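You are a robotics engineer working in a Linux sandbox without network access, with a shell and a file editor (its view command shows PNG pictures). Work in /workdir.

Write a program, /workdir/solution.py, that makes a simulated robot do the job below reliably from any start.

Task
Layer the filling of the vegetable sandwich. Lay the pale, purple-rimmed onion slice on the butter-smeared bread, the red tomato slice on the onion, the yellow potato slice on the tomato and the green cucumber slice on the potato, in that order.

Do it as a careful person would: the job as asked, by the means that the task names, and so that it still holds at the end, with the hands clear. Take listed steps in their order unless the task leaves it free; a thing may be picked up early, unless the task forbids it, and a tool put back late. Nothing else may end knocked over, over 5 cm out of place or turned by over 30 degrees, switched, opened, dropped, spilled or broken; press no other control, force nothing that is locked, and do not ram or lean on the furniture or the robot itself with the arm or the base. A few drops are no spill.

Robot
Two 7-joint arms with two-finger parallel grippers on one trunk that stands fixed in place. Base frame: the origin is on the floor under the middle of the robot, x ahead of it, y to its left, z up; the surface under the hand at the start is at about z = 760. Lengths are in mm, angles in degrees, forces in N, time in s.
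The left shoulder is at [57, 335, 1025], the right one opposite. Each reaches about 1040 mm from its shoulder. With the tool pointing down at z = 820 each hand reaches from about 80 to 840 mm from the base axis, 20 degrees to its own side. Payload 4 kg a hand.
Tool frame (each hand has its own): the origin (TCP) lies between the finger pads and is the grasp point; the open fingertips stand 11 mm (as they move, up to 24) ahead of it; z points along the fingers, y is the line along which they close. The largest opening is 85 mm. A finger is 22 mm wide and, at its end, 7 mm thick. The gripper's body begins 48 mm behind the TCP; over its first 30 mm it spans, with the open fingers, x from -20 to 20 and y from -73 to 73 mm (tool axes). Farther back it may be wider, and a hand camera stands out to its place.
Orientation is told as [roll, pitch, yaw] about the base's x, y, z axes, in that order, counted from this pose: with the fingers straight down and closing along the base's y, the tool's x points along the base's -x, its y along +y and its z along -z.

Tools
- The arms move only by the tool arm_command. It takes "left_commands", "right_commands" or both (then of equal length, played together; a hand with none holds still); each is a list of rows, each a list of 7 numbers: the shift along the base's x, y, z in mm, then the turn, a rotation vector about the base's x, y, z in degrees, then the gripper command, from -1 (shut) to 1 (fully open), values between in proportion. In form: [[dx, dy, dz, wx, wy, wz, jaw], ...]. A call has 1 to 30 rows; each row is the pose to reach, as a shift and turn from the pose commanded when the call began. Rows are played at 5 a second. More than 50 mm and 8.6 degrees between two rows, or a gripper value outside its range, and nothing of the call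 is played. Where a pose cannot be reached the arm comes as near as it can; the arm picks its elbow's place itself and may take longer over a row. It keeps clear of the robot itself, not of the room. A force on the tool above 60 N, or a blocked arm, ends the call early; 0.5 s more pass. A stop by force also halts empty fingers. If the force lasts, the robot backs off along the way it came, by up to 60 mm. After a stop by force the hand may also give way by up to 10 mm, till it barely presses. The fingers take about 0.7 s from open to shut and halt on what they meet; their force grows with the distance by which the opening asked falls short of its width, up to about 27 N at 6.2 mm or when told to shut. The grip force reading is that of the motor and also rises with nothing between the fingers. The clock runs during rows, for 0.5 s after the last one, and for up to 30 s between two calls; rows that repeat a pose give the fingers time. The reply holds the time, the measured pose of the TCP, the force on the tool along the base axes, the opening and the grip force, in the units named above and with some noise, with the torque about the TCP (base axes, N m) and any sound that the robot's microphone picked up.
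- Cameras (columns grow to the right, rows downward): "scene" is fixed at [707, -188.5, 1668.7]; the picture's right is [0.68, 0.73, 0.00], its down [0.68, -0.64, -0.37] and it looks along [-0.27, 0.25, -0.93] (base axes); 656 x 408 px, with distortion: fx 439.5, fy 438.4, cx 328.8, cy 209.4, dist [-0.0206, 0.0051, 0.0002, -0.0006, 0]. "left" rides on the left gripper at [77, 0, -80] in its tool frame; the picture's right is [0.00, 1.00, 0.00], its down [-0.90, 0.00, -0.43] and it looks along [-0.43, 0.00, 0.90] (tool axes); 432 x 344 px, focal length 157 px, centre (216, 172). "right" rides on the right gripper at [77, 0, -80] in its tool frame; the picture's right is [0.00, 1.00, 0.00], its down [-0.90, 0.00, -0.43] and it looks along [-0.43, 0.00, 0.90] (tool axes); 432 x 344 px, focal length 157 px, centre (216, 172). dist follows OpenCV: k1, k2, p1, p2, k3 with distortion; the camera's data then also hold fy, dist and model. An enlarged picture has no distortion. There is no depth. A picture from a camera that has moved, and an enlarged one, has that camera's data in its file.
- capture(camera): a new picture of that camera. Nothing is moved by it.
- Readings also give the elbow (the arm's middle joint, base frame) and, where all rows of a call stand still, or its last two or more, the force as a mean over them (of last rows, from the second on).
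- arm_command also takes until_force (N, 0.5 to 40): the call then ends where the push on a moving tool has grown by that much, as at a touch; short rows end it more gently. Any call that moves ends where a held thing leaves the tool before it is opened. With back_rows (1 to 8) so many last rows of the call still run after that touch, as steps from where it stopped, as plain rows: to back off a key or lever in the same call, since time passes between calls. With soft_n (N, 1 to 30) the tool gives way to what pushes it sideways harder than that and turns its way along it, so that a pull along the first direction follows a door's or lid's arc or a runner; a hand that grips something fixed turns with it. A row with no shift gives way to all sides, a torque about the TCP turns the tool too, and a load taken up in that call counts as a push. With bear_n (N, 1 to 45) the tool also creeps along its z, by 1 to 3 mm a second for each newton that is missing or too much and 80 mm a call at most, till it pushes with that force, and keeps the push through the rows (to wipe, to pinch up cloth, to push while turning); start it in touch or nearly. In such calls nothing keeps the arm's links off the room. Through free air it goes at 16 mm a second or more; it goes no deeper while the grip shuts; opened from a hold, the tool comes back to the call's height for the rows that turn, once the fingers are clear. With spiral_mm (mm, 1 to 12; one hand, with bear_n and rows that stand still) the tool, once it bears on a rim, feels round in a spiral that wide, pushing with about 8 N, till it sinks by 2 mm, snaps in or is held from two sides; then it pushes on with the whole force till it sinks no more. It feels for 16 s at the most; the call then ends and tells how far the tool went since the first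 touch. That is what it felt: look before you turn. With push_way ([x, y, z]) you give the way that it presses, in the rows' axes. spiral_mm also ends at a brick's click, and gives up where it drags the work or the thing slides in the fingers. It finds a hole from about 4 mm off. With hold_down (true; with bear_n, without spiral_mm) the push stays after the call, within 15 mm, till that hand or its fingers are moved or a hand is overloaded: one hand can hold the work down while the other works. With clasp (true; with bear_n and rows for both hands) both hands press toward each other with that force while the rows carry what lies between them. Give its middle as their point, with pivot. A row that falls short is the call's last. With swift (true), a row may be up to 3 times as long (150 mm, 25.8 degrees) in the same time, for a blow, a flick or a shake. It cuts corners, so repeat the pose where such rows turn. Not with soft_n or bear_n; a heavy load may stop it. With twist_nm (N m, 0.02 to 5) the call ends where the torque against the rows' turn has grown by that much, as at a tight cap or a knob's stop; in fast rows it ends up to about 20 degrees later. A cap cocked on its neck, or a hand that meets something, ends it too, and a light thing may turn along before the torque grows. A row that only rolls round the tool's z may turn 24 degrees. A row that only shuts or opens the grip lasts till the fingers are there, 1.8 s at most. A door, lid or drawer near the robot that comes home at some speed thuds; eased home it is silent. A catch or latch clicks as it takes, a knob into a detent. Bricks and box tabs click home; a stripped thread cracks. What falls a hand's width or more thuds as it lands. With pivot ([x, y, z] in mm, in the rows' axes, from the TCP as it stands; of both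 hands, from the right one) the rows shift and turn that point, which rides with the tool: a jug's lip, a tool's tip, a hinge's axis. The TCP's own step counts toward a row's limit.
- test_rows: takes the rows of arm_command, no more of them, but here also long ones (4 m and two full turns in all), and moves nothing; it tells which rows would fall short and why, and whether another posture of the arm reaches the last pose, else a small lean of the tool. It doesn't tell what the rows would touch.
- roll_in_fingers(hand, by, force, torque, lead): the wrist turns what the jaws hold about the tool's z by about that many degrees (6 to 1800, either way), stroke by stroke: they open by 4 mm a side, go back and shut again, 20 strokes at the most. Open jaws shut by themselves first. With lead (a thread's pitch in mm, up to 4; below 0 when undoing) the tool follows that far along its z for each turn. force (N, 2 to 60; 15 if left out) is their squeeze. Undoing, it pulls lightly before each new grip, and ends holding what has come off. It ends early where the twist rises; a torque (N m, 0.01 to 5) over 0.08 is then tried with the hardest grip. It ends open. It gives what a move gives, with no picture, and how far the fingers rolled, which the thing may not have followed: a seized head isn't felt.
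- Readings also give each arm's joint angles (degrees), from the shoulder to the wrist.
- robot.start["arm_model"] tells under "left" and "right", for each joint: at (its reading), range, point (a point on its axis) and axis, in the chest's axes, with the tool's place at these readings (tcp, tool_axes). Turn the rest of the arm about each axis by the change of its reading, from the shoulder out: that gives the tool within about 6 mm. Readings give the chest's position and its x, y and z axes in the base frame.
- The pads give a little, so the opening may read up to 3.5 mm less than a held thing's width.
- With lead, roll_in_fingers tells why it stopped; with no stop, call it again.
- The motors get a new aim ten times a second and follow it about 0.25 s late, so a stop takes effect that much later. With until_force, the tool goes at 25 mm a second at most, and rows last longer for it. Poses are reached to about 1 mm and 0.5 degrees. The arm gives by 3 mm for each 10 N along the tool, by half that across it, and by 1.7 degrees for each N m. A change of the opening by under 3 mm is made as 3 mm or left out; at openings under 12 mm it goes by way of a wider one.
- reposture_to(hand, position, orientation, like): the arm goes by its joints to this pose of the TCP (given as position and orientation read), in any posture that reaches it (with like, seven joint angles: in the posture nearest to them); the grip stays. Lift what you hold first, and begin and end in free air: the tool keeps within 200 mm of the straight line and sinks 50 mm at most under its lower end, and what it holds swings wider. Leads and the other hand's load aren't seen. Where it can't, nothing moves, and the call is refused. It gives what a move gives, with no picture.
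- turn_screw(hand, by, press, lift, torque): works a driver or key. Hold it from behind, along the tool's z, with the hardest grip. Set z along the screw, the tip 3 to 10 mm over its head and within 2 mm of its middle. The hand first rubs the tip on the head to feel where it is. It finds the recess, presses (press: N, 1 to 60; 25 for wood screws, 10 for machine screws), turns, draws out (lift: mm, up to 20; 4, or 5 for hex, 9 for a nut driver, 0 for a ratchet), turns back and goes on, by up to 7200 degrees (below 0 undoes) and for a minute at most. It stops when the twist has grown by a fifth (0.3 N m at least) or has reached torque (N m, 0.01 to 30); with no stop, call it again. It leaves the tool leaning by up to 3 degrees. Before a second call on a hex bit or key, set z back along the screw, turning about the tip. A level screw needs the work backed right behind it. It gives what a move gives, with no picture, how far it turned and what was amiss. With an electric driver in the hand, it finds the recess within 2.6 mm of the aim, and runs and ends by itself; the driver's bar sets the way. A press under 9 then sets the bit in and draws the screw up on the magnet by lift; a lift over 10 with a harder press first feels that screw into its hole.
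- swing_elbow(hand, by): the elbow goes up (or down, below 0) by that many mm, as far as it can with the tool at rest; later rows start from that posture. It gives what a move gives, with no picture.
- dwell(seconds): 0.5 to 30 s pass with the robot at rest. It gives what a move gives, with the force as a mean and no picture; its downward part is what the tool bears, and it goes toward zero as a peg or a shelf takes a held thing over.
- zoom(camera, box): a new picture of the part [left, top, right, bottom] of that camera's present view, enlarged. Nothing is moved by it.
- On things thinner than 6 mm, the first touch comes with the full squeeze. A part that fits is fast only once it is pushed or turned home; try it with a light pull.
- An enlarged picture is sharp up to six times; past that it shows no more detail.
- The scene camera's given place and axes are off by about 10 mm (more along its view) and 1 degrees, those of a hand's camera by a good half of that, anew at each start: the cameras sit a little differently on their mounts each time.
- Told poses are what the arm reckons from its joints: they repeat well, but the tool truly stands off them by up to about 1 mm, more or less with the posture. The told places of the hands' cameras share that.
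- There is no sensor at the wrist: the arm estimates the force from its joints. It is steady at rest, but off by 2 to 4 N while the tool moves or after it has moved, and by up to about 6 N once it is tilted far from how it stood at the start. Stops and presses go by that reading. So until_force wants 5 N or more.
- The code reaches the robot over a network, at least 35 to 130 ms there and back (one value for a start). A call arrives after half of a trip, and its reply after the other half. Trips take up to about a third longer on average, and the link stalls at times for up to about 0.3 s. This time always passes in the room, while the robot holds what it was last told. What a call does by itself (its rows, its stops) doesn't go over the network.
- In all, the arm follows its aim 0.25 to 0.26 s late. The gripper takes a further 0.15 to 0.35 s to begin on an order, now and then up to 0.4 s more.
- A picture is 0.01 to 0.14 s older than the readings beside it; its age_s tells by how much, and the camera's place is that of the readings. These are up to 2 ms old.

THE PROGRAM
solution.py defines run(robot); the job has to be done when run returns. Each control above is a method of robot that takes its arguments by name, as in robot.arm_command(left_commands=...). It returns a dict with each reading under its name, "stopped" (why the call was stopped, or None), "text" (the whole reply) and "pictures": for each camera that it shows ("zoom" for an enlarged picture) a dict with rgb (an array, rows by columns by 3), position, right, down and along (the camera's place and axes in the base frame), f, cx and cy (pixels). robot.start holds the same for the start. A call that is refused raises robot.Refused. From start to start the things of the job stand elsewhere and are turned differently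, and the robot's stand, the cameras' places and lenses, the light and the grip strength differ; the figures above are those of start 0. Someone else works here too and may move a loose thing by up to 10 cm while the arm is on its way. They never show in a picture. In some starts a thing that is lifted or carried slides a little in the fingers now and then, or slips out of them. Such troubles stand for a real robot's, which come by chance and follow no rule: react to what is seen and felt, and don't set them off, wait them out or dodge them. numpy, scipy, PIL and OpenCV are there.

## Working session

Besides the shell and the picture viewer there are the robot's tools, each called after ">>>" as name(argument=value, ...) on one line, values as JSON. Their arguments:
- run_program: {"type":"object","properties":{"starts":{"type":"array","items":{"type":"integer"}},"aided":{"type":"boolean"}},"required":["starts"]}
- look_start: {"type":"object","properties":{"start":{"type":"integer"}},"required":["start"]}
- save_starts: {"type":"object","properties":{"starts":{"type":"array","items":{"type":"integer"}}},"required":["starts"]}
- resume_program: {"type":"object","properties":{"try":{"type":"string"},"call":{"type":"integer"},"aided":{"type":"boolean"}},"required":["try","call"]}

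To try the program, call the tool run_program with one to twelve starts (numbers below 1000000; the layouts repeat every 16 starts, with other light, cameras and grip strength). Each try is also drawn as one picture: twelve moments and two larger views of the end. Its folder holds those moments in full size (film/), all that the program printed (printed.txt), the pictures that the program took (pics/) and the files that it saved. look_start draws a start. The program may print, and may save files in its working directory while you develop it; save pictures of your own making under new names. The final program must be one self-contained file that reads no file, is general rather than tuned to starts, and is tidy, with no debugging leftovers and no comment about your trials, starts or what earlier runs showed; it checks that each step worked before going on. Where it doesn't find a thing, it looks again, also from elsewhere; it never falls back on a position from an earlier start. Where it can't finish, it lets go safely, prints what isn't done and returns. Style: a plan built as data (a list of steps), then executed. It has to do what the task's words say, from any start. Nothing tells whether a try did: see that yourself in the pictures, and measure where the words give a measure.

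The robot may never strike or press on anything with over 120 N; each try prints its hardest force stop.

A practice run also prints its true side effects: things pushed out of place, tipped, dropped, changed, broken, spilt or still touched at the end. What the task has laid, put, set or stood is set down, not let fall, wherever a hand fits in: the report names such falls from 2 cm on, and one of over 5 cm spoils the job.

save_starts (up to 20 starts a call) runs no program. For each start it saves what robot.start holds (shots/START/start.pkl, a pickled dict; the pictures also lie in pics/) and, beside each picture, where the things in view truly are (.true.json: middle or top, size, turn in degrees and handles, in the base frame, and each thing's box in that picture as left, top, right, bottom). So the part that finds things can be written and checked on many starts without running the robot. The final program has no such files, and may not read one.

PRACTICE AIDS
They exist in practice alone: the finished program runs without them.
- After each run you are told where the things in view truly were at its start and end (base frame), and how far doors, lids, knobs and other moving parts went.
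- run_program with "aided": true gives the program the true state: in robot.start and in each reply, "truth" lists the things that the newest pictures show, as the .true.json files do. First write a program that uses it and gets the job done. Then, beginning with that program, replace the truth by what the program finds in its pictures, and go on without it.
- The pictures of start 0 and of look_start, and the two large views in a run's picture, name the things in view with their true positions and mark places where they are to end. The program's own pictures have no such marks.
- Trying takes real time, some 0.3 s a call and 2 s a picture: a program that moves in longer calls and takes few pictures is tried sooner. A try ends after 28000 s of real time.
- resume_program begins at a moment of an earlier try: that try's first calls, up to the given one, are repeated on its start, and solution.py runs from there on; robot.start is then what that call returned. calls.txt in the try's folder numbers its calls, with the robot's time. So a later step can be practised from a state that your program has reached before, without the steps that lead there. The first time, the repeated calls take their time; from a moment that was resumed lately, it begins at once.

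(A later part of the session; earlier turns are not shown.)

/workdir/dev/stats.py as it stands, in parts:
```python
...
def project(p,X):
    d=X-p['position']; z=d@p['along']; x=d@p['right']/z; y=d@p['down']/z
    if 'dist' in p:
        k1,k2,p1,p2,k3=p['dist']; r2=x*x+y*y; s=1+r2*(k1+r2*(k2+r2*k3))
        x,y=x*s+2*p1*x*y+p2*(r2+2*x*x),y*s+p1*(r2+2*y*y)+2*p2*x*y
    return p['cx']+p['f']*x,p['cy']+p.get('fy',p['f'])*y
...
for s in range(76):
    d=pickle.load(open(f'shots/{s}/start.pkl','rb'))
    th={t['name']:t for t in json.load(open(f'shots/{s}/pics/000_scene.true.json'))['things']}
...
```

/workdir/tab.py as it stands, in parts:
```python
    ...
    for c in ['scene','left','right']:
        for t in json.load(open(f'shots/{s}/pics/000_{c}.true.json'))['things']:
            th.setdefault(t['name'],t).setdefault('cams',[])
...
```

>>> run_program(starts=[1,2,6,3], aided=true)

```text
start 1: the program ran to its end; ended at 184 s after 153 calls; force stops 0; side effects: none; picture: runs/007_start1/film.png
truly, at the start (base frame, mm): onion slice middle [733.0, -97.0, 764.0], turned -50.0 degrees; butter-smeared bread slice middle [462.0, -83.0, 786.0]; tomato slice middle [671.0, 103.0, 764.0], turned 160.0 degrees; boiled potato slice middle [384.0, 130.0, 764.0], turned 73.0 degrees; cucumber slice middle [473.0, 46.0, 763.0], turned 155.0 degrees; steel butter spoon middle [453.0, -281.0, 766.0], turned 77.0 degrees; steel plate of salad slices middle [490.0, 355.0, 769.0], turned -90.0 degrees; bread slice middle [448.0, -88.0, 773.0]; speckled side plate middle [446.0, -91.0, 769.0], turned -90.0 degrees; block of soft butter middle [785.0, 211.0, 777.0]; tiny steel salt bowl middle [802.0, -305.0, 774.0], turned -90.0 degrees; bread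 slice middle [762.0, 418.0, 786.0]; steel butter dish middle [785.0, 210.0, 767.0], turned -90.0 degrees; tomato ketchup bottle middle [825.0, -400.0, 858.0], turned -98.0 degrees; bread slice middle [759.0, 420.0, 773.0]; small steel dip bowl middle [838.0, -200.0, 778.0], turned -90.0 degrees
truly, at the end (base frame, mm): onion slice middle [463.0, -82.0, 796.0], turned -37.0 degrees; butter-smeared bread slice middle [462.0, -83.0, 785.0]; tomato slice middle [463.0, -81.0, 803.0], turned 136.0 degrees; boiled potato slice middle [463.0, -80.0, 812.0], turned 60.0 degrees; cucumber slice middle [463.0, -79.0, 819.0], turned 165.0 degrees; steel butter spoon middle [453.0, -281.0, 766.0], turned 77.0 degrees; steel plate of salad slices middle [490.0, 355.0, 769.0], turned -90.0 degrees; bread slice middle [448.0, -88.0, 773.0]; speckled side plate middle [446.0, -91.0, 769.0], turned -90.0 degrees; steel plate of onion and potato middle [490.0, 610.0, 769.0], turned -90.0 degrees
truly, parts that move: lunch box lid turns from 0 (shut) to 105 (open) degrees: -0 at the start, -0 to -0 on the way, -0 at the end
, 45, -56, 86, 38, 69, -31] 
l stack1 t 178.5 [326.5, -72.6, 912.9] err [ 0.1 -0.1  0.9] rot 0.3 F [3.0, 2.4, 1.0] w 85.1 gf 0.1 q [29, 39, -46, 90, 30, 64, -76] 
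RESULT {'name': 'cucumber slice', 'centre': [463.0, -79.0, 819.0], 'size': [38.0, 36.0, 6.0], 'yaw': 165.0, 'tilt': 0, 'foot_top_z': [816.0, 822.0]} {'name': 'boiled potato slice', 'centre': [463.0, -80.0, 812.0], 'size': [43.0, 46.0, 8.0], 'yaw': 60.0, 'tilt': 0, 'foot_top_z': [807.0, 816.0]}
l up t 179.4 [326.6, -72.6, 950.5] err [0.1 0.  0.5] rot 0.3 F [0.6, 0.1, -0.6] w 85.1 gf 0.1 q [29, 36, -47, 86, 27, 70, -74] 
l home t 182.0 [389.8, 280.5, 1044.4] err [-0.2  0.5 -0.6] rot 0.6 F [0.6, -0.6, -0.8] w 85.1 gf 0.2 q [-16, -13, -22, 122, -4, 45, -5] 
r up t 182.8 [390.1, -280.4, 1045.6] err [-0.2 -0.3  0.4] rot 0.4 F [-0.8, 2.0, -1.8] w 84.8 gf 0.0 q [-108, 17, -134, 122, 30, 50, -40] 
r home t 183.6 [390.2, -280.2, 1044.7] err [ 0.2 -0.2 -0.3] rot 0.4 F [0.3, 3.3, 0.0] w 84.8 gf 0.1 q [-108, 17, -133, 122, 29, 50, -39] 
............................................................................................................................................................................................................................................................................................................................................................................................................................................................................................................................................................................................................................................................................................................................................................................................................................................................................................................................................................................................................................................................................................................................................................................................................................................................................................................................................................................................................................................................................................................................................................

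start 2: the program ran to its end; ended at 213 s after 171 calls; force stops 0; side effects: onion slice broken; picture: runs/007_start2/film.png
truly, at the start (base frame, mm): onion slice middle [665.0, -105.0, 764.0], turned -64.0 degrees; butter-smeared bread slice middle [462.0, -33.0, 786.0]; tomato slice middle [403.0, 172.0, 764.0], turned -12.0 degrees; boiled potato slice middle [538.0, 187.0, 764.0], turned -71.0 degrees; cucumber slice middle [683.0, -10.0, 763.0], turned -66.0 degrees; steel butter spoon middle [453.0, -231.0, 766.0], turned 77.0 degrees; steel plate of salad slices middle [490.0, 405.0, 769.0], turned -90.0 degrees; bread slice middle [448.0, -38.0, 773.0]; speckled side plate middle [446.0, -41.0, 769.0], turned -90.0 degrees; block of soft butter middle [785.0, 261.0, 777.0]; steel butter dish middle [785.0, 260.0, 767.0], turned -90.0 degrees; bread slice middle [762.0, 468.0, 786.0]; bread slice middle [759.0, 470.0, 773.0]; plate of spare bread middle [760.0, 470.0, 769.0], turned -50.0 degrees; tomato ketchup bottle flip lid middle [825.0, -350.0, 960.0], turned to -0.0 degrees (shut 0.0, open 150.0); tiny steel salt bowl middle [802.0, -255.0, 774.0], turned -90.0 degrees
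truly, at the end (base frame, mm): onion slice middle [462.0, -33.0, 796.0], turned -46.0 degrees; butter-smeared bread slice middle [462.0, -33.0, 785.0]; tomato slice middle [461.0, -32.0, 803.0], turned -30.0 degrees; boiled potato slice middle [459.0, -32.0, 812.0], turned -96.0 degrees; cucumber slice middle [459.0, -32.0, 819.0], turned -56.0 degrees; steel butter spoon middle [453.0, -231.0, 766.0], turned 77.0 degrees; steel plate of salad slices middle [490.0, 405.0, 769.0], turned -90.0 degrees; bread slice middle [448.0, -38.0, 773.0]; speckled side plate middle [446.0, -41.0, 769.0], turned -90.0 degrees; lunch box lid middle [680.0, -523.0, 827.0], turned to -0.0 degrees (shut 0.0, open 105.0); tomato ketchup bottle flip lid middle [825.0, -350.0, 960.0], turned to -0.0 degrees (shut 0.0, open 150.0)
truly, parts that move: tomato ketchup bottle flip lid turns from 0 (shut) to 150 (open) degrees: -0 at the start, -0 to -0 on the way, -0 at the end; lunch box lid turns from 0 (shut) to 105 (open) degrees: -0 at the start, -0 to -0 on the way, -0 at the end
102, -34, 63, 36] 
r stack1 t 207.6 [381.8, -107.4, 912.4] err [-0.1 -0.3  0.4] rot 0.5 F [1.2, 0.7, 0.0] w 85.3 gf 0.1 q [-112, -28, -129, 107, -26, 57, 72] 
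RESULT {'name': 'cucumber slice', 'centre': [459.0, -32.0, 819.0], 'size': [38.0, 36.0, 6.0], 'yaw': -56.0, 'tilt': 0, 'foot_top_z': [816.0, 822.0]} {'name': 'boiled potato slice', 'centre': [459.0, -32.0, 812.0], 'size': [43.0, 46.0, 8.0], 'yaw': -96.0, 'tilt': 0, 'foot_top_z': [807.0, 816.0]}
l up t 208.5 [389.6, 279.9, 1044.2] err [-0.3 -0.5 -0.8] rot 0.4 F [-0.2, -0.6, 0.8] w 85.3 gf 0.0 q [6, -12, -7, 123, 6, 45, -16] 
l home t 209.3 [389.7, 280.2, 1045.2] err [-0.3  0.2  0.2] rot 0.4 F [-0.8, -0.2, 0.7] w 85.3 gf 0.1 q [6, -12, -6, 123, 5, 45, -14] 
r up t 210.1 [381.7, -107.1, 950.2] err [-0.1  0.3  0.2] rot 0.3 F [0.4, -0.5, -0.9] w 85.3 gf 0.0 q [-109, -25, -126, 104, -22, 63, 69] 
r home t 213.4 [390.4, -280.6, 1045.1] err [ 0.4 -0.6  0.1] rot 0.4 F [1.8, -0.9, -0.5] w 85.3 gf 0.0 q [-114, 16, -137, 122, 26, 48, -35] 
............................................................................................................................................................................................................................................................................................................................................................................................................................................................................................................................................................................................................................................................................................................................................................................................................................................................................................................................................................................................................................................................................................................................................................................................................................................................................................................................................................................................................................................................................................................................................................

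start 6: the program ran to its end; ended at 259 s after 207 calls; force stops 0; side effects: cucumber slice broken; tomato slice broken; potato slice broken; picture: runs/007_start6/film.png
truly, at the start (base frame, mm): onion slice middle [581.0, -93.0, 764.0], turned -117.0 degrees; butter-smeared bread slice middle [462.0, -33.0, 786.0]; tomato slice middle [415.0, 200.0, 764.0], turned -158.0 degrees; boiled potato slice middle [415.0, 102.0, 764.0], turned 47.0 degrees; cucumber slice middle [567.0, 114.0, 763.0], turned 109.0 degrees; steel plate of salad slices middle [490.0, 405.0, 769.0], turned -90.0 degrees; block of soft butter middle [785.0, 261.0, 777.0]; steel butter dish middle [785.0, 260.0, 767.0], turned -90.0 degrees; bread slice middle [448.0, -38.0, 773.0]; speckled side plate middle [446.0, -41.0, 769.0], turned -90.0 degrees; steel butter spoon middle [453.0, -231.0, 766.0], turned 77.0 degrees; bread slice middle [762.0, 468.0, 786.0]; bread slice middle [759.0, 470.0, 773.0]; plate of spare bread middle [760.0, 470.0, 769.0], turned -50.0 degrees; steel bowl of green chutney middle [828.0, 100.0, 782.0], turned -90.0 degrees
truly, at the end (base frame, mm): onion slice middle [462.0, -32.0, 796.0], turned -105.0 degrees; butter-smeared bread slice middle [462.0, -33.0, 785.0]; tomato slice middle [459.0, -35.0, 803.0], turned -176.0 degrees; boiled potato slice middle [458.0, -36.0, 812.0], turned 43.0 degrees; cucumber slice middle [458.0, -37.0, 819.0], turned 92.0 degrees; steel butter spoon middle [453.0, -231.0, 766.0], turned 77.0 degrees; steel plate of salad slices middle [490.0, 405.0, 769.0], turned -90.0 degrees; bread slice middle [448.0, -38.0, 773.0]; speckled side plate middle [446.0, -41.0, 769.0], turned -90.0 degrees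; lunch box lid middle [680.0, -523.0, 827.0], turned to -0.0 degrees (shut 0.0, open 105.0)
truly, parts that move: lunch box lid turns from 0 (shut) to 105 (open) degrees: -0 at the start, -0 to -0 on the way, -0 at the end
gf 0.0 q [32, 30, -16, 94, 10, 57, -8] 
l stack1 t 252.8 [321.4, -33.1, 912.0] err [-0.7 -0.9  0. ] rot 0.1 F [0.6, 1.5, -0.1] w 85.2 gf 0.1 q [49, 27, -7, 98, 4, 55, -55] 
RESULT {'name': 'cucumber slice', 'centre': [458.0, -37.0, 819.0], 'size': [38.0, 36.0, 6.0], 'yaw': 92.0, 'tilt': 0, 'foot_top_z': [816.0, 822.0]} {'name': 'boiled potato slice', 'centre': [458.0, -36.0, 812.0], 'size': [43.0, 46.0, 8.0], 'yaw': 43.0, 'tilt': 0, 'foot_top_z': [807.0, 816.0]}
l up t 253.7 [322.4, -32.1, 950.3] err [1.  1.  0.3] rot 0.3 F [0.7, -0.7, -2.9] w 85.2 gf 0.1 q [49, 24, -7, 94, 3, 61, -54] 
l home t 256.9 [389.7, 278.8, 1044.5] err [-0.3 -1.2 -0.5] rot 0.4 F [-0.6, -1.3, -0.3] w 85.2 gf 0.2 q [28, -13, 11, 123, 14, 46, -25] 
r up t 257.9 [390.1, -279.7, 1045.3] err [0.2 0.5 1.2] rot 0.3 F [-0.6, 0.2, -1.5] w 85.2 gf 0.0 q [-37, -16, -37, 122, -13, 46, 6] 
r home t 258.7 [390.2, -279.7, 1045.4] err [0.2 0.3 0.4] rot 0.4 F [-0.5, 0.8, -1.5] w 85.2 gf 0.1 q [-37, -16, -38, 122, -12, 46, 5] 
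............................................................................................................................................................................................................................................................................................................................................................................................................................................................................................................................................................................................................................................................................................................................................................................................................................................................................................................................................................................................................................................................................................................................................................................................................................................................................................................................................................................................................................................................................................................................................................

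start 3: the program ran to its end; ended at 203 s after 161 calls; force stops 0; side effects: cucumber slice broken; picture: runs/007_start3/film.png
truly, at the start (base frame, mm): onion slice middle [608.0, -349.0, 764.0], turned -57.0 degrees; butter-smeared bread slice middle [512.0, -33.0, 786.0]; tomato slice middle [722.0, 277.0, 764.0], turned 95.0 degrees; boiled potato slice middle [459.0, 101.0, 764.0], turned -31.0 degrees; cucumber slice middle [817.0, -3.0, 763.0], turned 96.0 degrees; steel butter spoon middle [503.0, -231.0, 766.0], turned 77.0 degrees; steel plate of salad slices middle [540.0, 405.0, 769.0], turned -90.0 degrees; bread slice middle [498.0, -38.0, 773.0]; speckled side plate middle [496.0, -41.0, 769.0], turned -90.0 degrees; tomato ketchup bottle flip lid middle [875.0, -350.0, 960.0], turned to -0.0 degrees (shut 0.0, open 150.0); block of soft butter middle [835.0, 261.0, 777.0]; lunch box lid middle [730.0, -523.0, 827.0], turned to -0.0 degrees (shut 0.0, open 105.0); steel butter dish middle [835.0, 260.0, 767.0], turned -90.0 degrees
truly, at the end (base frame, mm): onion slice middle [511.0, -33.0, 795.0], turned -22.0 degrees; butter-smeared bread slice middle [512.0, -33.0, 785.0]; tomato slice middle [512.0, -33.0, 803.0], turned 61.0 degrees; boiled potato slice middle [512.0, -33.0, 812.0], turned -40.0 degrees; cucumber slice middle [513.0, -33.0, 819.0], turned 107.0 degrees; steel butter spoon middle [503.0, -231.0, 766.0], turned 77.0 degrees; steel plate of salad slices middle [540.0, 405.0, 769.0], turned -90.0 degrees; bread slice middle [498.0, -38.0, 773.0]; speckled side plate middle [496.0, -41.0, 769.0], turned -90.0 degrees
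truly, parts that move: tomato ketchup bottle flip lid turns from 0 (shut) to 150 (open) degrees: -0 at the start, -0 to -0 on the way, -0 at the end; lunch box lid turns from 0 (shut) to 105 (open) degrees: -0 at the start, -0 to -0 on the way, -0 at the end; dial turns from 0 (shut) to 355 (open) degrees: 0 at the start, 0 to 0 on the way, 0 at the end; sandwich press lid turns from 0 (shut) to 100 (open) degrees: -0 at the start, -0 to -0 on the way, -0 at the end
21, 94, -36, 68, 35] 
r stack1 t 196.5 [429.5, -107.4, 911.1] err [-0.6  0.4 -0.9] rot 0.1 F [0.2, -0.8, -0.5] w 85.1 gf 0.0 q [-118, -33, -130, 100, -28, 61, 72] 
RESULT {'name': 'cucumber slice', 'centre': [513.0, -33.0, 819.0], 'size': [38.0, 36.0, 6.0], 'yaw': 107.0, 'tilt': 0, 'foot_top_z': [816.0, 822.0]} {'name': 'boiled potato slice', 'centre': [512.0, -33.0, 812.0], 'size': [43.0, 46.0, 8.0], 'yaw': -40.0, 'tilt': 0, 'foot_top_z': [807.0, 816.0]}
l up t 197.4 [389.7, 280.0, 1044.9] err [ 0.3 -0.2 -0.3] rot 0.1 F [-1.1, 0.3, 2.9] w 85.1 gf 0.0 q [2, -12, -9, 122, 4, 45, -14] 
l home t 198.2 [389.7, 279.9, 1044.8] err [-0.3 -0.1 -0.2] rot 0.2 F [-0.9, 0.3, 3.1] w 85.1 gf 0.0 q [2, -12, -9, 122, 4, 45, -14] 
r up t 199.0 [429.8, -106.8, 950.7] err [0.3 0.6 0.7] rot 0.2 F [-0.9, -1.4, 0.2] w 85.1 gf 0.0 q [-117, -30, -127, 96, -26, 67, 70] 
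r home t 202.6 [390.0, -280.5, 1045.4] err [ 0.  -0.5  0.4] rot 0.4 F [-0.7, -1.2, -1.3] w 85.1 gf 0.1 q [-112, 17, -135, 122, 28, 49, -37] 
............................................................................................................................................................................................................................................................................................................................................................................................................................................................................................................................................................................................................................................................................................................................................................................................................................................................................................................................................................................................................................................................................................................................................................................................................................................................................................................................................................................................................................................................................................................................................................
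```

```bash
cd /workdir; for s in 1 2 6 3; do echo == $s; grep -E 'PLAN|GRIP|lift|lay|stopped' runs/007_start$s/printed.txt | python3 -c "
import sys,re
for l in sys.stdin:
    l=l.strip()
    if l.startswith('GRIP'):
        v=eval(l[l.index('['):].replace('np.float64',''));print('  ',v[-7:])
    elif l.startswith('PLAN'): print(l)
    else: print('     ',l.split()[1],l.split()[2],re.search(r'F .* gf \S+',l).group(0),l[l.rindex(']')+1:][:60])
"; done
```

```text
== 1
PLAN onion slice right 19 0
      close 44.9 F [1.1, -1.3, -2.5] w 45.1 gf 0.1  stopped in row 4 (right hand): the held thing left the tool
   [(48.5, 48.0, 0.1), (47.6, 48.0, 0.0), (46.7, 47.2, 0.1), (45.8, 46.4, 0.3), (44.9, 45.1, 0.1), (44.0, 44.5, 0.9), (43.4, 44.0, 1.1)]
      lift t F [0.3, -0.9, -3.1] w 44.0 gf 1.1 
      lay t F [2.0, -0.4, -1.7] w 44.0 gf 0.7 
PLAN tomato slice left -21 0
   [(50.5, 50.4, 0.0), (49.6, 49.6, 0.7), (49.0, 48.0, 1.9)]
      lift t F [1.7, -0.4, -1.2] w 48.0 gf 2.1 
      lay t F [2.2, 3.5, -0.1] w 48.0 gf 1.3 
PLAN boiled potato slice left -32 0
   [(44.5, 44.5, 0.1), (43.6, 43.2, 0.0), (42.7, 43.2, 0.0), (41.8, 42.4, 0.0), (40.9, 41.6, 0.9), (40.3, 40.8, 0.5), (39.7, 40.3, 2.0)]
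      lift t F [2.1, -1.4, 0.1] w 40.3 gf 1.5 
      lay t F [0.4, -0.1, 1.7] w 40.3 gf 1.8 
PLAN cucumber slice left -55 0
   [(37.5, 37.6, 0.5), (36.9, 37.1, 1.3)]
      lift t F [1.9, 0.9, -1.7] w 37.1 gf 0.7 
      lay t F [0.2, 0.1, 2.2] w 37.1 gf 1.3 
== 2
PLAN onion slice right 21 0
      close 45.2 F [0.6, -0.5, 0.1] w 45.5 gf 0.1  stopped in row 4 (right hand): the held thing left the tool
      close 43.1 F [0.5, -0.4, 0.0] w 46.1 gf 0.1  stopped in row 4 (right hand): the held thing left the tool
      close 42.2 F [0.4, -0.5, 0.4] w 42.3 gf 0.9  stopped in row 4 (right hand): the held thing left the tool
   [(45.2, 45.5, 0.1), (44.3, 44.7, 0.7), (43.7, 44.4, 1.7), (43.1, 46.1, 0.1), (42.2, 42.3, 0.9), (41.6, 42.0, 1.8), (41.0, 42.0, 2.6)]
      lift t F [0.2, -0.2, -2.2] w 42.0 gf 2.3 
      lay t F [0.4, -0.1, 1.7] w 42.0 gf 2.2 
PLAN tomato slice left -25 0
   [(50.5, 50.5, 0.0), (49.6, 49.9, 1.0), (49.0, 49.3, 1.5), (48.4, 48.7, 2.2)]
      lift t F [0.7, -0.7, 0.3] w 48.7 gf 1.7 
      lay t F [0.4, 0.4, 1.2] w 48.7 gf 1.7 
PLAN boiled potato slice left -17 0
   [(41.8, 42.3, 0.1), (40.9, 41.2, 0.1), (40.0, 40.3, 0.0), (39.1, 39.7, 1.3), (38.5, 39.1, 1.7), (37.9, 38.9, 2.0), (37.3, 38.0, 4.5)]
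      lift t F [0.6, 0.2, 0.3] w 38.0 gf 4.7 
      lay t F [1.8, 0.5, -0.7] w 38.0 gf 4.8 
PLAN cucumber slice right 28 0
   [(37.5, 37.7, 1.3), (36.9, 37.1, 2.2)]
      lift t F [0.2, 0.2, -0.8] w 37.1 gf 2.0 
      lay t F [0.5, 0.3, 0.5] w 37.1 gf 2.5 
== 6
PLAN onion slice right 25 0
      close 47.3 F [-0.1, 0.0, -0.5] w 46.8 gf 18.2  stopped in row 4 (right hand): the held thing left the tool
   [(48.5, 48.7, 1.6), (47.9, 48.7, 1.7), (47.3, 46.8, 18.2)]
      lift t F [-0.5, -0.3, -2.2] w 47.5 gf 1.0 
      lay t F [-1.2, -0.6, 0.9] w 47.5 gf 0.8 
PLAN tomato slice left -21 0
      close 49.3 F [0.0, 0.6, 0.3] w 49.2 gf 0.0  stopped in row 4 (left hand): the held thing left the tool;
      close 45.1 F [0.3, 1.1, 0.6] w 45.1 gf 0.1  stopped in row 4 (left hand): the held thing left the tool;
      close 41.2 F [0.1, 0.1, 0.1] w 41.3 gf 0.1  stopped in row 4 (left hand): the held thing left the tool;
      close 37.0 F [0.3, 0.4, 1.9] w 37.2 gf 0.1  stopped in row 4 (left hand): the held thing left the tool;
   [(39.4, 39.6, 1.1), (38.8, 39.1, 1.3), (38.2, 38.4, 1.8), (37.6, 38.4, 2.4), (37.0, 37.2, 0.1), (36.1, 36.5, 0.2), (35.2, 35.5, 1.0)]
      lift t F [0.2, 0.8, -0.1] w 35.5 gf 0.6 
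      lay t F [-0.3, -0.5, 2.0] w 35.5 gf 1.4 
PLAN boiled potato slice left -33 0
      close 43.0 F [0.2, 0.4, 1.5] w 43.7 gf 0.0  stopped in row 4 (left hand): the held thing left the tool;
      close 39.4 F [0.2, 0.6, 0.1] w 39.6 gf 0.1  stopped in row 4 (left hand): the held thing left the tool;
   [(39.4, 39.6, 0.1), (38.5, 38.9, 0.1), (37.6, 37.9, 0.5), (37.0, 37.2, 1.1), (36.4, 36.7, 1.6), (35.8, 36.5, 2.3), (35.2, 36.0, 4.4)]
      lift t F [0.2, -0.2, -2.9] w 36.0 gf 4.5 
      lay t F [0.0, 0.4, 3.0] w 36.0 gf 4.0 
PLAN cucumber slice left -24 0
      close 34.5 F [0.1, 0.9, 0.2] w 34.3 gf 0.1  stopped in row 4 (left hand): the held thing left the tool;
   [(35.7, 35.5, 0.4), (35.1, 36.0, 0.4), (34.5, 34.3, 0.1), (33.6, 33.6, 0.1), (32.7, 32.9, 0.7), (32.1, 32.9, 0.2), (31.2, 31.7, 4.6)]
      lift t F [-0.1, 1.1, -1.8] w 31.7 gf 3.9 
      lay t F [-0.1, 0.1, 0.7] w 31.7 gf 4.3 
== 3
PLAN onion slice right -2 0
      close 44.0 F [0.0, 0.6, 0.3] w 47.2 gf 0.0  stopped in row 4 (right hand): the held thing left the tool
   [(47.6, 48.0, 0.1), (46.7, 47.2, 0.0), (45.8, 46.1, 0.0), (44.9, 45.6, 0.3), (44.0, 47.2, 0.0), (43.1, 43.5, 1.0), (42.5, 43.2, 1.8)]
      lift t F [0.3, -0.1, 0.2] w 43.2 gf 1.6 
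      lay t F [0.7, 0.8, 0.5] w 43.2 gf 1.5 
PLAN tomato slice left -5 0
   [(50.5, 50.4, 0.1), (49.6, 49.3, 0.0), (48.7, 49.3, 0.0), (47.8, 48.3, 0.1), (46.9, 46.1, 1.9)]
      lift t F [-1.0, 0.9, -0.2] w 46.1 gf 1.6 
      lay t F [0.2, 0.0, 4.2] w 46.1 gf 1.9 
PLAN boiled potato slice left -30 0
   [(44.5, 44.8, 1.5), (43.9, 44.8, 2.5)]
      lift t F [-0.9, 0.2, -0.3] w 44.5 gf 2.2 
      lay t F [-0.5, -0.8, 3.5] w 44.5 gf 2.1 
PLAN cucumber slice right 24 21
      close 36.9 F [-1.4, -0.5, -0.1] w 37.1 gf 0.1  stopped in row 4 (right hand): the held thing left the tool
   [(37.5, 38.1, 0.8), (36.9, 37.1, 0.1), (36.0, 36.0, 0.0), (35.1, 35.2, 0.0), (34.2, 34.4, 1.3), (33.6, 33.9, 1.5), (33.0, 33.6, 2.2)]
      lift t F [0.1, -3.1, -0.8] w 33.6 gf 2.6 
      lay t F [-1.0, -1.7, -1.1] w 33.6 gf 2.2 
```

```bash
cd /workdir; f(){ awk "/PLAN $2/,/lift/" runs/007_start$1/printed.txt | grep -E 'down|back|close' | python3 -c "
import sys,re
o=[]
for l in sys.stdin:
    p=l.split(); m=re.search(r't (\S+) \[(.*?)\].* F \[(.*?)\] w (\S+) gf (\S+)',l)
    o.append('%s%s t%s z%s Fz%s w%s g%s%s'%(p[1][0],p[2],m[1],m[2].split(',')[2],m[3].split(',')[2],m[4],m[5],' STOP' if 'stopped' in l else ''))
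for i in range(1,len(o),2): print('  |  '.join(o[i:i+2]))
"; }; echo tomato6; f 6 tomato; echo onion2; f 2 onion; echo cuc3; f 3 cuc; python3 - <<'E'
import pickle,numpy as np,cv2
from PIL import Image
rows=[]
for s in (6,2,3):
    d=pickle.load(open(f'runs/007_start{s}/data.pkl','rb'))
    r=[]
    for e in d:
        if e['tag']=='held':
            im=e['pic']['rgb']; t=np.zeros((344,432,3),'u1'); t[:im.shape[0],:im.shape[1]]=im[:344,:432]; r.append(t[30:300])
    rows.append(np.hstack(r))
Image.fromarray(np.vstack(rows)).save('pics/a.png')
E
```

```text
tomato6
b50.5 t68.6 z 783.0 Fz 0.8 w54.5 g0.0  |  c50.5 t70.0 z 783.2 Fz 0.7 w50.9 g1.0
b49.9 t71.2 z 783.1 Fz 0.6 w53.5 g0.0  |  c49.9 t72.6 z 783.2 Fz -0.1 w50.9 g0.9
b49.3 t73.8 z 783.2 Fz -0.9 w53.5 g0.0  |  c49.3 t75.7 z 782.7 Fz 0.3 w49.2 g0.0 STOP
b48.4 t76.8 z 782.8 Fz 0.2 w52.1 g0.1  |  c48.4 t78.2 z 782.7 Fz 0.3 w48.0 g0.0
b47.5 t79.4 z 782.8 Fz 0.7 w51.1 g0.0  |  c47.5 t80.8 z 783.1 Fz 0.3 w48.0 g0.0
b46.6 t82.0 z 783.1 Fz 0.5 w51.1 g0.1  |  c46.6 t83.5 z 783.1 Fz -0.2 w47.3 g0.1
b45.7 t84.6 z 783.1 Fz -0.5 w49.9 g0.1  |  c45.7 t86.0 z 783.1 Fz -0.9 w46.8 g0.7
b45.1 t87.2 z 783.2 Fz 0.4 w49.7 g0.2  |  c45.1 t89.2 z 782.6 Fz 0.6 w45.1 g0.1 STOP
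b44.2 t90.4 z 782.7 Fz 0.6 w48.5 g0.0  |  c44.2 t91.8 z 782.7 Fz 0.6 w44.4 g0.1
b43.3 t93.0 z 782.6 Fz 0.0 w47.3 g0.1  |  c43.3 t94.4 z 782.8 Fz -0.1 w43.2 g0.0
b42.4 t95.6 z 783.0 Fz 0.0 w46.3 g0.1  |  c42.4 t97.0 z 783.1 Fz 1.3 w42.7 g1.4
b41.8 t98.2 z 782.7 Fz 0.7 w45.6 g0.1  |  c41.8 t99.6 z 782.9 Fz 1.0 w42.0 g1.1
b41.2 t100.8 z 783.0 Fz 0.5 w44.9 g0.0  |  c41.2 t102.6 z 782.5 Fz 0.1 w41.3 g0.1 STOP
b40.3 t103.8 z 782.7 Fz 0.1 w44.4 g0.1  |  c40.3 t105.2 z 782.7 Fz 1.1 w40.3 g0.0
b39.4 t106.5 z 782.7 Fz 0.9 w43.2 g0.0  |  c39.4 t108.0 z 782.8 Fz 1.0 w39.6 g1.1
b38.8 t109.2 z 782.8 Fz 0.3 w42.7 g0.0  |  c38.8 t110.6 z 783.0 Fz -0.1 w39.1 g1.3
b38.2 t111.8 z 783.1 Fz -0.7 w42.0 g0.1  |  c38.2 t113.2 z 783.2 Fz -0.5 w38.4 g1.8
b37.6 t114.3 z 783.1 Fz 0.0 w41.5 g0.0  |  c37.6 t115.7 z 783.5 Fz 2.1 w38.4 g2.4
b37.0 t116.9 z 782.6 Fz 0.5 w41.3 g0.2  |  c37.0 t119.2 z 783.0 Fz 1.9 w37.2 g0.1 STOP
b36.1 t120.3 z 783.0 Fz 0.6 w40.3 g0.0  |  c36.1 t121.9 z 783.1 Fz 1.1 w36.5 g0.2
b35.2 t123.1 z 783.1 Fz 0.8 w39.1 g0.1  |  c35.2 t124.5 z 783.3 Fz 1.4 w35.5 g1.0
onion2
b48.5 t28.3 z 783.3 Fz 0.4 w52.5 g0.2  |  c48.5 t29.7 z 783.3 Fz 0.3 w48.4 g0.1
b47.6 t30.9 z 782.8 Fz 0.7 w51.3 g0.0  |  c47.6 t32.4 z 782.8 Fz 0.8 w48.4 g0.0
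b46.7 t33.5 z 782.8 Fz 0.4 w51.3 g0.0  |  c46.7 t35.0 z 783.2 Fz 0.4 w47.3 g0.1
b45.8 t36.1 z 782.8 Fz 0.6 w50.5 g0.1  |  c45.8 t37.6 z 782.9 Fz 0.6 w46.7 g0.6
b45.2 t38.8 z 782.8 Fz 0.4 w49.6 g0.1  |  c45.2 t40.9 z 783.6 Fz 0.1 w45.5 g0.1 STOP
b44.3 t42.1 z 783.7 Fz -0.1 w48.4 g0.0  |  c44.3 t43.5 z 783.9 Fz 0.1 w44.7 g0.7
b43.7 t44.7 z 783.9 Fz -0.2 w47.6 g0.0  |  c43.7 t46.1 z 784.0 Fz 0.2 w44.4 g1.7
b43.1 t47.3 z 784.0 Fz -0.5 w47.3 g0.0  |  c43.1 t49.2 z 783.4 Fz 0.0 w46.1 g0.1 STOP
b42.2 t50.9 z 783.5 Fz 0.0 w46.4 g0.0  |  c42.2 t52.8 z 783.6 Fz 0.4 w42.3 g0.9 STOP
b41.6 t54.0 z 783.5 Fz 0.4 w45.2 g0.0  |  c41.6 t55.4 z 783.6 Fz 0.7 w42.0 g1.8
b41.0 t56.6 z 783.6 Fz 0.4 w44.7 g0.0  |  c41.0 t58.0 z 784.1 Fz 1.2 w42.0 g2.6
cuc3
b37.5 t161.6 z 787.2 Fz 0.7 w40.8 g0.0  |  c37.5 t163.0 z 786.6 Fz 0.5 w38.1 g0.8
b36.9 t164.2 z 786.5 Fz 0.8 w41.3 g0.0  |  c36.9 t166.1 z 787.9 Fz -0.1 w37.1 g0.1 STOP
b36.0 t167.3 z 787.6 Fz -1.2 w40.0 g0.2  |  c36.0 t168.7 z 787.7 Fz -0.7 w36.0 g0.0
b35.1 t169.9 z 787.7 Fz -0.7 w39.2 g0.0  |  c35.1 t171.3 z 787.7 Fz -1.0 w35.2 g0.0
b34.2 t172.4 z 787.8 Fz -1.2 w38.1 g0.1  |  c34.2 t173.8 z 787.6 Fz -1.4 w34.4 g1.3
b33.6 t175.0 z 787.7 Fz -1.4 w37.1 g0.0  |  c33.6 t176.4 z 787.9 Fz -0.9 w33.9 g1.5
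b33.0 t177.6 z 787.8 Fz -1.1 w36.8 g0.1  |  c33.0 t179.0 z 788.4 Fz 0.2 w33.6 g2.2
```

View /workdir/pics/a.png

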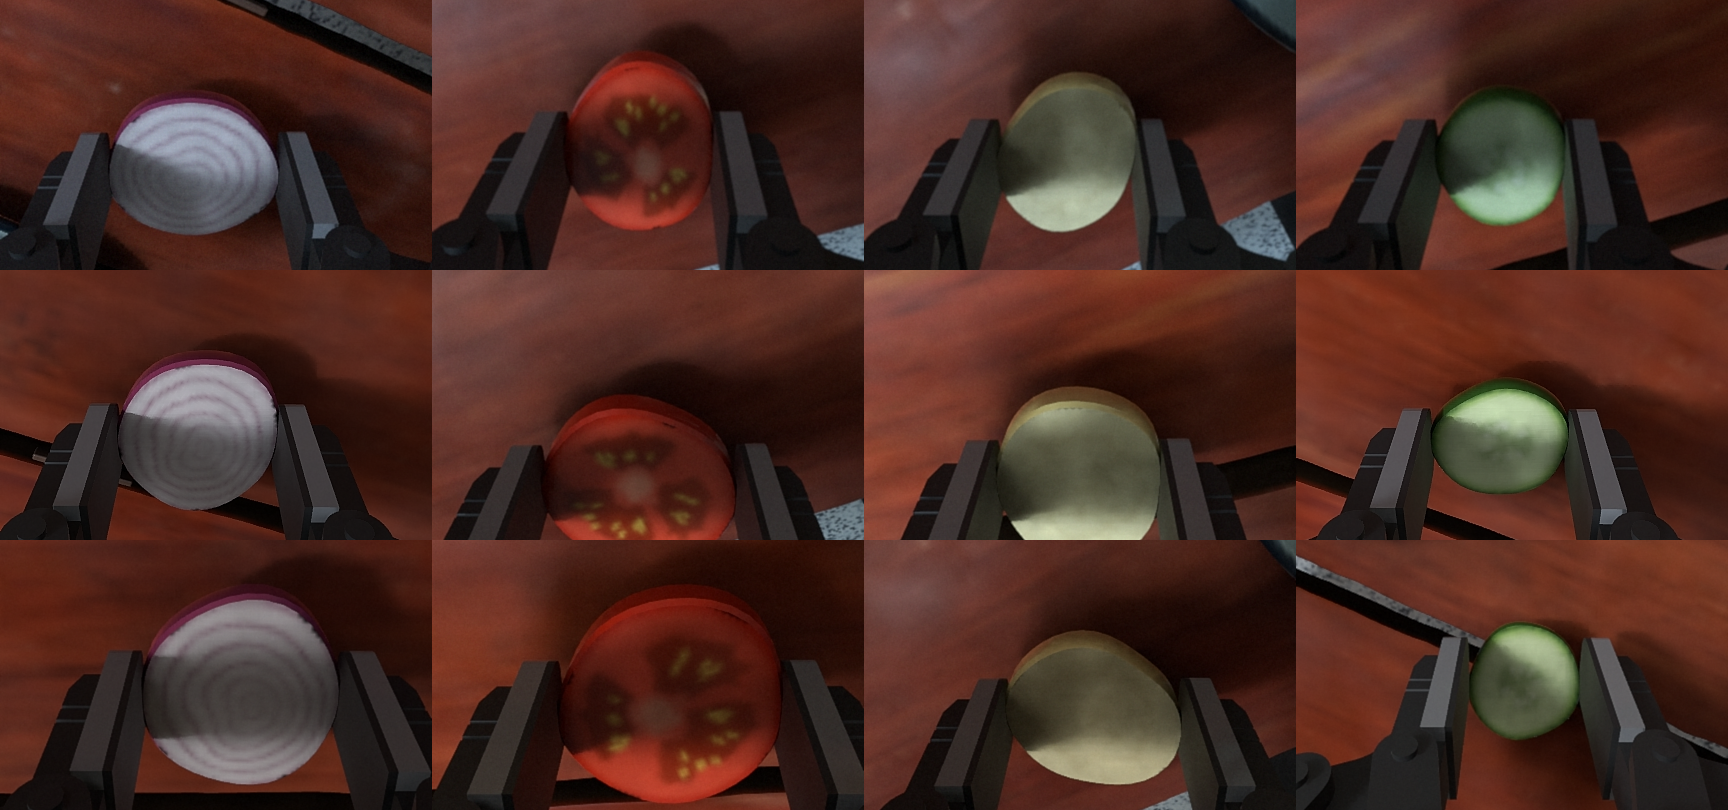

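```bash
cd /workdir; cat > dev/e4.py <<'E'
def run(robot):
    h='left'
    def g(ws,shift=0.):
        t=g.t
        r=robot.arm_command(left_commands=[[0,0,shift,0,0,0,w/42.5-1] for w in ws]); g.t=r['time_s']
        return '%.1f>%.1f/%.1f(%.1fs)%s'%(ws[-1],r['left_grip_width'],r['left_finger_force'],g.t-t,'S' if r['stopped'] else '')
    def dw():
        r=robot.dwell(seconds=0.5); g.t=r['time_s']; return '~%.1f'%r['left_grip_width']
    g.t=0
    for rows,shift in ((1,0.),(4,0.),(4,0.3)):
        print('rows',rows,'shift',shift)
        for d in (0.5,1.2,2.0,2.8,3.05,3.3,3.7,4.2,4.8,5.5,6.2,8,12):
            o=[]
            for w in (45.,45.3):
                g([70]); o+=[g([w+d]*rows,shift),g([w]*rows,-shift),dw()]
            print(' d',d,*o)
    g([70]); print('ramp',g(list(np.arange(52,44.9,-.5))),dw())
    print('sweep',[ (g([w+3.05]),g([w]))[1] for w in np.arange(46,42,-.25)])
    print('.'*1500)
E
cat dev/e4.py | sed '1i import numpy as np' > solution.py
```

```text
(no output)
```

>>> run_program(starts=[6], aided=true)

```text
start 6: the program ran to its end; ended at 476 s after 347 calls; force stops 0; side effects: none; picture: runs/008_start6/film.png
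truly, at the start (base frame, mm): onion slice middle [581.0, -93.0, 764.0], turned -117.0 degrees; butter-smeared bread slice middle [462.0, -33.0, 786.0]; tomato slice middle [415.0, 200.0, 764.0], turned -158.0 degrees; boiled potato slice middle [415.0, 102.0, 764.0], turned 47.0 degrees; cucumber slice middle [567.0, 114.0, 763.0], turned 109.0 degrees; steel plate of salad slices middle [490.0, 405.0, 769.0], turned -90.0 degrees; block of soft butter middle [785.0, 261.0, 777.0]; steel butter dish middle [785.0, 260.0, 767.0], turned -90.0 degrees; bread slice middle [448.0, -38.0, 773.0]; speckled side plate middle [446.0, -41.0, 769.0], turned -90.0 degrees; steel butter spoon middle [453.0, -231.0, 766.0], turned 77.0 degrees; bread slice middle [762.0, 468.0, 786.0]; bread slice middle [759.0, 470.0, 773.0]; plate of spare bread middle [760.0, 470.0, 769.0], turned -50.0 degrees; steel bowl of green chutney middle [828.0, 100.0, 782.0], turned -90.0 degrees
truly, at the end (base frame, mm): onion slice middle [581.0, -93.0, 764.0], turned -117.0 degrees; butter-smeared bread slice middle [462.0, -33.0, 786.0]; tomato slice middle [415.0, 200.0, 764.0], turned -158.0 degrees; boiled potato slice middle [415.0, 102.0, 764.0], turned 47.0 degrees; cucumber slice middle [567.0, 114.0, 763.0], turned 109.0 degrees; steel plate of salad slices middle [490.0, 405.0, 769.0], turned -90.0 degrees; block of soft butter middle [785.0, 261.0, 777.0]; steel butter dish middle [785.0, 260.0, 767.0], turned -90.0 degrees; bread slice middle [448.0, -38.0, 773.0]; speckled side plate middle [446.0, -41.0, 769.0], turned -90.0 degrees; steel butter spoon middle [453.0, -231.0, 766.0], turned 77.0 degrees; bread slice middle [762.0, 468.0, 786.0]; bread slice middle [759.0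, 470.0, 773.0]; plate of spare bread middle [760.0, 470.0, 769.0], turned -50.0 degrees; steel bowl of green chutney middle [828.0, 100.0, 782.0], turned -90.0 degrees
1
 d 4.2 49.2>48.7/0.0(1.8s) 45.0>44.9/0.1(1.4s) ~44.9 49.5>49.9/0.0(1.9s) 45.3>46.1/0.0(2.0s) ~46.1
 d 4.8 49.8>49.9/0.1(1.8s) 45.0>44.9/0.0(1.7s) ~44.9 50.1>49.9/0.1(1.8s) 45.3>46.1/0.0(1.8s) ~46.1
 d 5.5 50.5>50.9/0.0(1.8s) 45.0>44.9/0.0(1.6s) ~44.9 50.8>50.9/0.1(1.8s) 45.3>46.1/0.0(1.8s) ~46.1
 d 6.2 51.2>50.9/0.0(2.0s) 45.0>44.9/0.1(1.8s) ~44.9 51.5>52.1/0.0(1.8s) 45.3>44.9/0.0(1.7s) ~44.9
 d 8 53.0>52.8/0.1(2.0s) 45.0>44.9/0.1(1.6s) ~44.9 53.3>54.0/0.1(1.8s) 45.3>44.9/0.1(1.6s) ~44.9
 d 12 57.0>56.9/0.1(1.8s) 45.0>44.9/0.1(1.8s) ~44.9 57.3>56.9/0.0(1.8s) 45.3>44.9/0.1(1.8s) ~44.9
ramp 45.0>46.1/0.0(4.1s) ~46.1
sweep ['46.0>46.1/0.1(1.3s)', '45.8>46.1/0.1(1.3s)', '45.5>46.1/0.0(1.3s)', '45.2>45.1/0.0(1.3s)', '45.0>45.1/0.0(1.3s)', '44.8>45.1/0.0(1.3s)', '44.5>45.1/0.1(1.3s)', '44.2>43.9/0.1(1.3s)', '44.0>43.9/0.0(1.3s)', '43.8>43.9/0.1(1.3s)', '43.5>43.9/0.1(1.3s)', '43.2>43.2/0.0(1.3s)', '43.0>43.2/0.1(1.2s)', '42.8>43.2/0.2(1.3s)', '42.5>43.2/0.1(1.3s)', '42.2>42.0/0.0(1.3s)']
................................................................................................................................................................................................................................................................................................................................................................................................................................................................................................................................................................................................................................................................................................................................................................................................................................................................................................................................................................................................................................................................................................................................................................................................................................................................................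............................................................................................................................................................................................................................................................................
```

```bash
cd /workdir; d=$(ls -d runs/*_start6 | tail -1); echo $d; grep -v '^\.\.\.' $d/printed.txt
```

```text
runs/008_start6
rows 1 shift 0.0
 d 0.5 45.5>45.1/0.1(1.4s) 45.0>45.1/0.1(0.8s) ~45.1 45.8>46.3/0.0(1.3s) 45.3>46.3/0.0(0.7s) ~46.3
 d 1.2 46.2>46.3/0.0(1.4s) 45.0>46.3/0.0(0.8s) ~46.3 46.5>46.3/0.0(1.4s) 45.3>46.3/0.0(0.8s) ~46.3
 d 2.0 47.0>47.3/0.0(1.2s) 45.0>44.4/0.0(1.3s) ~44.4 47.3>47.3/0.0(1.4s) 45.3>44.4/0.1(1.3s) ~44.4
 d 2.8 47.8>48.5/0.0(1.1s) 45.0>45.1/0.0(1.4s) ~45.1 48.1>48.5/0.0(1.1s) 45.3>45.1/0.0(1.3s) ~45.1
 d 3.05 48.0>48.5/0.0(1.2s) 45.0>45.1/0.0(1.3s) ~45.1 48.3>48.5/0.0(1.4s) 45.3>45.1/0.0(1.3s) ~45.1
 d 3.3 48.3>48.5/0.1(1.2s) 45.0>45.1/0.0(1.4s) ~45.1 48.6>48.5/0.2(1.4s) 45.3>45.6/0.0(1.3s) ~45.6
 d 3.7 48.7>48.5/0.0(1.4s) 45.0>45.6/0.0(1.3s) ~45.6 49.0>49.7/0.1(1.2s) 45.3>45.6/0.1(1.3s) ~45.6
 d 4.2 49.2>49.7/0.0(1.2s) 45.0>45.6/0.0(1.2s) ~45.6 49.5>49.7/0.2(1.2s) 45.3>45.6/0.0(1.0s) ~45.6
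 d 4.8 49.8>50.4/0.1(1.2s) 45.0>45.6/0.1(1.2s) ~45.6 50.1>50.4/0.0(1.2s) 45.3>45.6/0.0(1.2s) ~45.6
 d 5.5 50.5>50.4/0.1(1.4s) 45.0>45.6/0.1(1.1s) ~45.6 50.8>51.6/0.0(1.2s) 45.3>45.6/0.0(1.0s) ~45.6
 d 6.2 51.2>51.6/0.1(1.2s) 45.0>45.6/0.1(1.0s) ~45.6 51.5>51.6/0.1(1.2s) 45.3>45.6/0.1(1.2s) ~45.6
 d 8 53.0>53.5/0.1(1.4s) 45.0>45.6/0.1(1.0s) ~45.6 53.3>53.5/0.0(1.4s) 45.3>45.6/0.1(1.2s) ~45.6
 d 12 57.0>57.6/0.0(1.2s) 45.0>45.6/0.1(1.2s) ~45.6 57.3>57.6/0.0(1.2s) 45.3>45.6/0.1(1.2s) ~45.6
rows 4 shift 0.0
 d 0.5 45.5>45.6/0.0(1.8s) 45.0>45.6/0.0(1.4s) ~45.6 45.8>45.6/0.1(1.8s) 45.3>45.6/0.0(1.4s) ~45.6
 d 1.2 46.2>46.3/0.3(1.8s) 45.0>46.3/0.0(1.6s) ~46.3 46.5>46.3/0.1(1.8s) 45.3>46.3/0.1(1.4s) ~46.3
 d 2.0 47.0>47.5/0.1(2.0s) 45.0>44.4/0.1(1.4s) ~44.4 47.3>47.5/0.1(1.8s) 45.3>44.4/0.0(1.4s) ~44.4
 d 2.8 47.8>47.5/0.0(1.8s) 45.0>44.4/0.2(1.4s) ~44.4 48.1>48.5/0.1(1.7s) 45.3>45.6/0.0(1.4s) ~45.6
 d 3.05 48.0>48.5/0.1(1.8s) 45.0>45.6/0.0(1.5s) ~45.6 48.3>48.5/0.1(1.8s) 45.3>45.6/0.0(1.4s) ~45.6
 d 3.3 48.3>48.7/0.0(2.0s) 45.0>44.9/0.0(1.4s) ~44.9 48.6>48.7/0.0(2.0s) 45.3>45.6/0.1(1.4s) ~45.6
 d 3.7 48.7>48.7/0.1(2.0s) 45.0>44.9/0.1(1.4s) ~44.9 49.0>48.7/0.0(2.0s) 45.3>45.6/0.0(1.4s) ~45.6
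 d 4.2 49.2>49.7/0.1(1.8s) 45.0>44.9/0.0(1.6s) ~44.9 49.5>49.7/0.0(1.8s) 45.3>45.6/0.1(1.6s) ~45.6
 d 4.8 49.8>49.7/0.0(2.0s) 45.0>44.9/0.1(1.5s) ~44.9 50.1>50.9/0.1(1.8s) 45.3>45.6/0.0(1.6s) ~45.6
 d 5.5 50.5>50.9/0.0(1.8s) 45.0>44.9/0.0(1.8s) ~44.9 50.8>50.9/0.2(1.8s) 45.3>45.6/0.1(1.8s) ~45.6
 d 6.2 51.2>51.6/0.0(1.8s) 45.0>44.9/0.2(1.8s) ~44.9 51.5>51.6/0.1(1.8s) 45.3>45.6/0.0(1.6s) ~45.6
 d 8 53.0>52.8/0.0(2.0s) 45.0>44.9/0.1(1.8s) ~44.9 53.3>53.5/0.0(1.8s) 45.3>45.6/0.0(1.8s) ~45.6
 d 12 57.0>56.9/0.1(1.8s) 45.0>44.9/0.0(1.8s) ~44.9 57.3>57.6/0.0(1.8s) 45.3>45.6/0.0(2.0s) ~45.6
rows 4 shift 0.3
 d 0.5 45.5>45.6/0.0(2.5s) 45.0>45.6/0.1(1.4s) ~45.6 45.8>45.6/0.0(1.8s) 45.3>45.6/0.0(1.4s) ~45.6
 d 1.2 46.2>46.8/0.0(2.0s) 45.0>46.8/0.0(1.4s) ~46.8 46.5>46.8/0.1(2.0s) 45.3>46.8/0.0(1.4s) ~46.8
 d 2.0 47.0>46.8/0.2(2.0s) 45.0>46.8/0.0(1.4s) ~46.8 47.3>47.5/0.1(1.8s) 45.3>44.9/0.0(1.4s) ~44.9
 d 2.8 47.8>47.5/0.0(1.8s) 45.0>44.9/0.1(1.4s) ~44.9 48.1>47.5/0.0(1.8s) 45.3>44.9/0.1(1.4s) ~44.9
 d 3.05 48.0>48.0/0.1(2.0s) 45.0>44.9/0.0(1.4s) ~44.9 48.3>48.7/0.1(1.8s) 45.3>46.1/0.0(1.4s) ~46.1
 d 3.3 48.3>48.7/0.2(1.8s) 45.0>44.9/0.0(1.4s) ~44.9 48.6>48.7/0.1(1.8s) 45.3>46.1/0.1(1.4s) ~46.1
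 d 3.7 48.7>48.7/0.1(2.0s) 45.0>44.9/0.1(1.3s) ~44.9 49.0>48.7/0.1(1.8s) 45.3>46.1/0.2(1.5s) ~46.1
 d 4.2 49.2>48.7/0.0(1.8s) 45.0>44.9/0.1(1.4s) ~44.9 49.5>49.9/0.0(1.9s) 45.3>46.1/0.0(2.0s) ~46.1
 d 4.8 49.8>49.9/0.1(1.8s) 45.0>44.9/0.0(1.7s) ~44.9 50.1>49.9/0.1(1.8s) 45.3>46.1/0.0(1.8s) ~46.1
 d 5.5 50.5>50.9/0.0(1.8s) 45.0>44.9/0.0(1.6s) ~44.9 50.8>50.9/0.1(1.8s) 45.3>46.1/0.0(1.8s) ~46.1
 d 6.2 51.2>50.9/0.0(2.0s) 45.0>44.9/0.1(1.8s) ~44.9 51.5>52.1/0.0(1.8s) 45.3>44.9/0.0(1.7s) ~44.9
 d 8 53.0>52.8/0.1(2.0s) 45.0>44.9/0.1(1.6s) ~44.9 53.3>54.0/0.1(1.8s) 45.3>44.9/0.1(1.6s) ~44.9
 d 12 57.0>56.9/0.1(1.8s) 45.0>44.9/0.1(1.8s) ~44.9 57.3>56.9/0.0(1.8s) 45.3>44.9/0.1(1.8s) ~44.9
ramp 45.0>46.1/0.0(4.1s) ~46.1
sweep ['46.0>46.1/0.1(1.3s)', '45.8>46.1/0.1(1.3s)', '45.5>46.1/0.0(1.3s)', '45.2>45.1/0.0(1.3s)', '45.0>45.1/0.0(1.3s)', '44.8>45.1/0.0(1.3s)', '44.5>45.1/0.1(1.3s)', '44.2>43.9/0.1(1.3s)', '44.0>43.9/0.0(1.3s)', '43.8>43.9/0.1(1.3s)', '43.5>43.9/0.1(1.3s)', '43.2>43.2/0.0(1.3s)', '43.0>43.2/0.1(1.2s)', '42.8>43.2/0.2(1.3s)', '42.5>43.2/0.1(1.3s)', '42.2>42.0/0.0(1.3s)']
```

```bash
cd /workdir; cat > dev/stats2.py <<'E'
import pickle,json,numpy as np,cv2,sys
sys.argv=['']
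src=open('dev/stats.py').read().split("names=")[0]; exec(src)
import matplotlib; matplotlib.use('Agg'); import matplotlib.pyplot as plt
names={'onion slice':'m','tomato slice':'r','boiled potato slice':'y','cucumber slice':'g','butter-smeared bread slice':'k','tomato ketchup bottle':'c','speckled side plate':'b'}
fig,ax=plt.subplots(1,2,figsize=(16,7))
for s in range(76):
    d=pickle.load(open(f'shots/{s}/start.pkl','rb'))
    for c in ('left','right'):
        p=d['pictures'][c]; L=np.log(p['rgb'].astype(float)+4); ch=np.dstack([L[...,0]-L[...,1],L[...,2]-L[...,1]])
        m=(ch[...,0]>.45)&(p['rgb'][...,0]>40); m[200:]=False
        tb=np.median(ch[m],0); ax[0].plot(*tb,'.',color='brown')
        g=(np.abs(ch).max(-1)<.35)&(p['rgb'][...,1]>60); g[200:]=False; wb=np.median(ch[g],0)
        ax[1].plot(*(tb-wb),'.',color='brown'); ax[0].plot(*wb,'x',color='grey')
        for t in json.load(open(f'shots/{s}/pics/000_{c}.true.json'))['things']:
            if t['name'] in names and 'box' in t:
                X=np.array(t['centre'],float)
                if 'bread' in t['name']: X+=[30,0,6]
                if 'bottle' in t['name']: X+=[-15,0,50]
                if 'plate' in t['name']: X+=[-30,-70,5]
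                if 'tomato slice'==t['name']: X+=[0,14,4]
                u,v=project(p,X); u,v=int(u),int(v)
                if not(3<u<428 and 3<v<300) or p['rgb'][v,u].max()<35: continue
                q=np.median(ch[v-1:v+2,u-1:u+2].reshape(-1,2),0)
                ax[0].plot(*q,'.',color=names[t['name']]); ax[1].plot(*(q-wb),'.',color=names[t['name']])
for a in ax: a.grid(); a.set_xlabel('log R/G'); a.set_ylabel('log B/G')
plt.tight_layout(); plt.savefig('pics/a.png',dpi=90)
E
python3 dev/stats2.py
```

```text
Traceback (most recent call last):
  File "/workdir/dev/stats2.py", line 4, in <module>
    import matplotlib; matplotlib.use('Agg'); import matplotlib.pyplot as plt
    ^^^^^^^^^^^^^^^^^
ModuleNotFoundError: No module named 'matplotlib'
```

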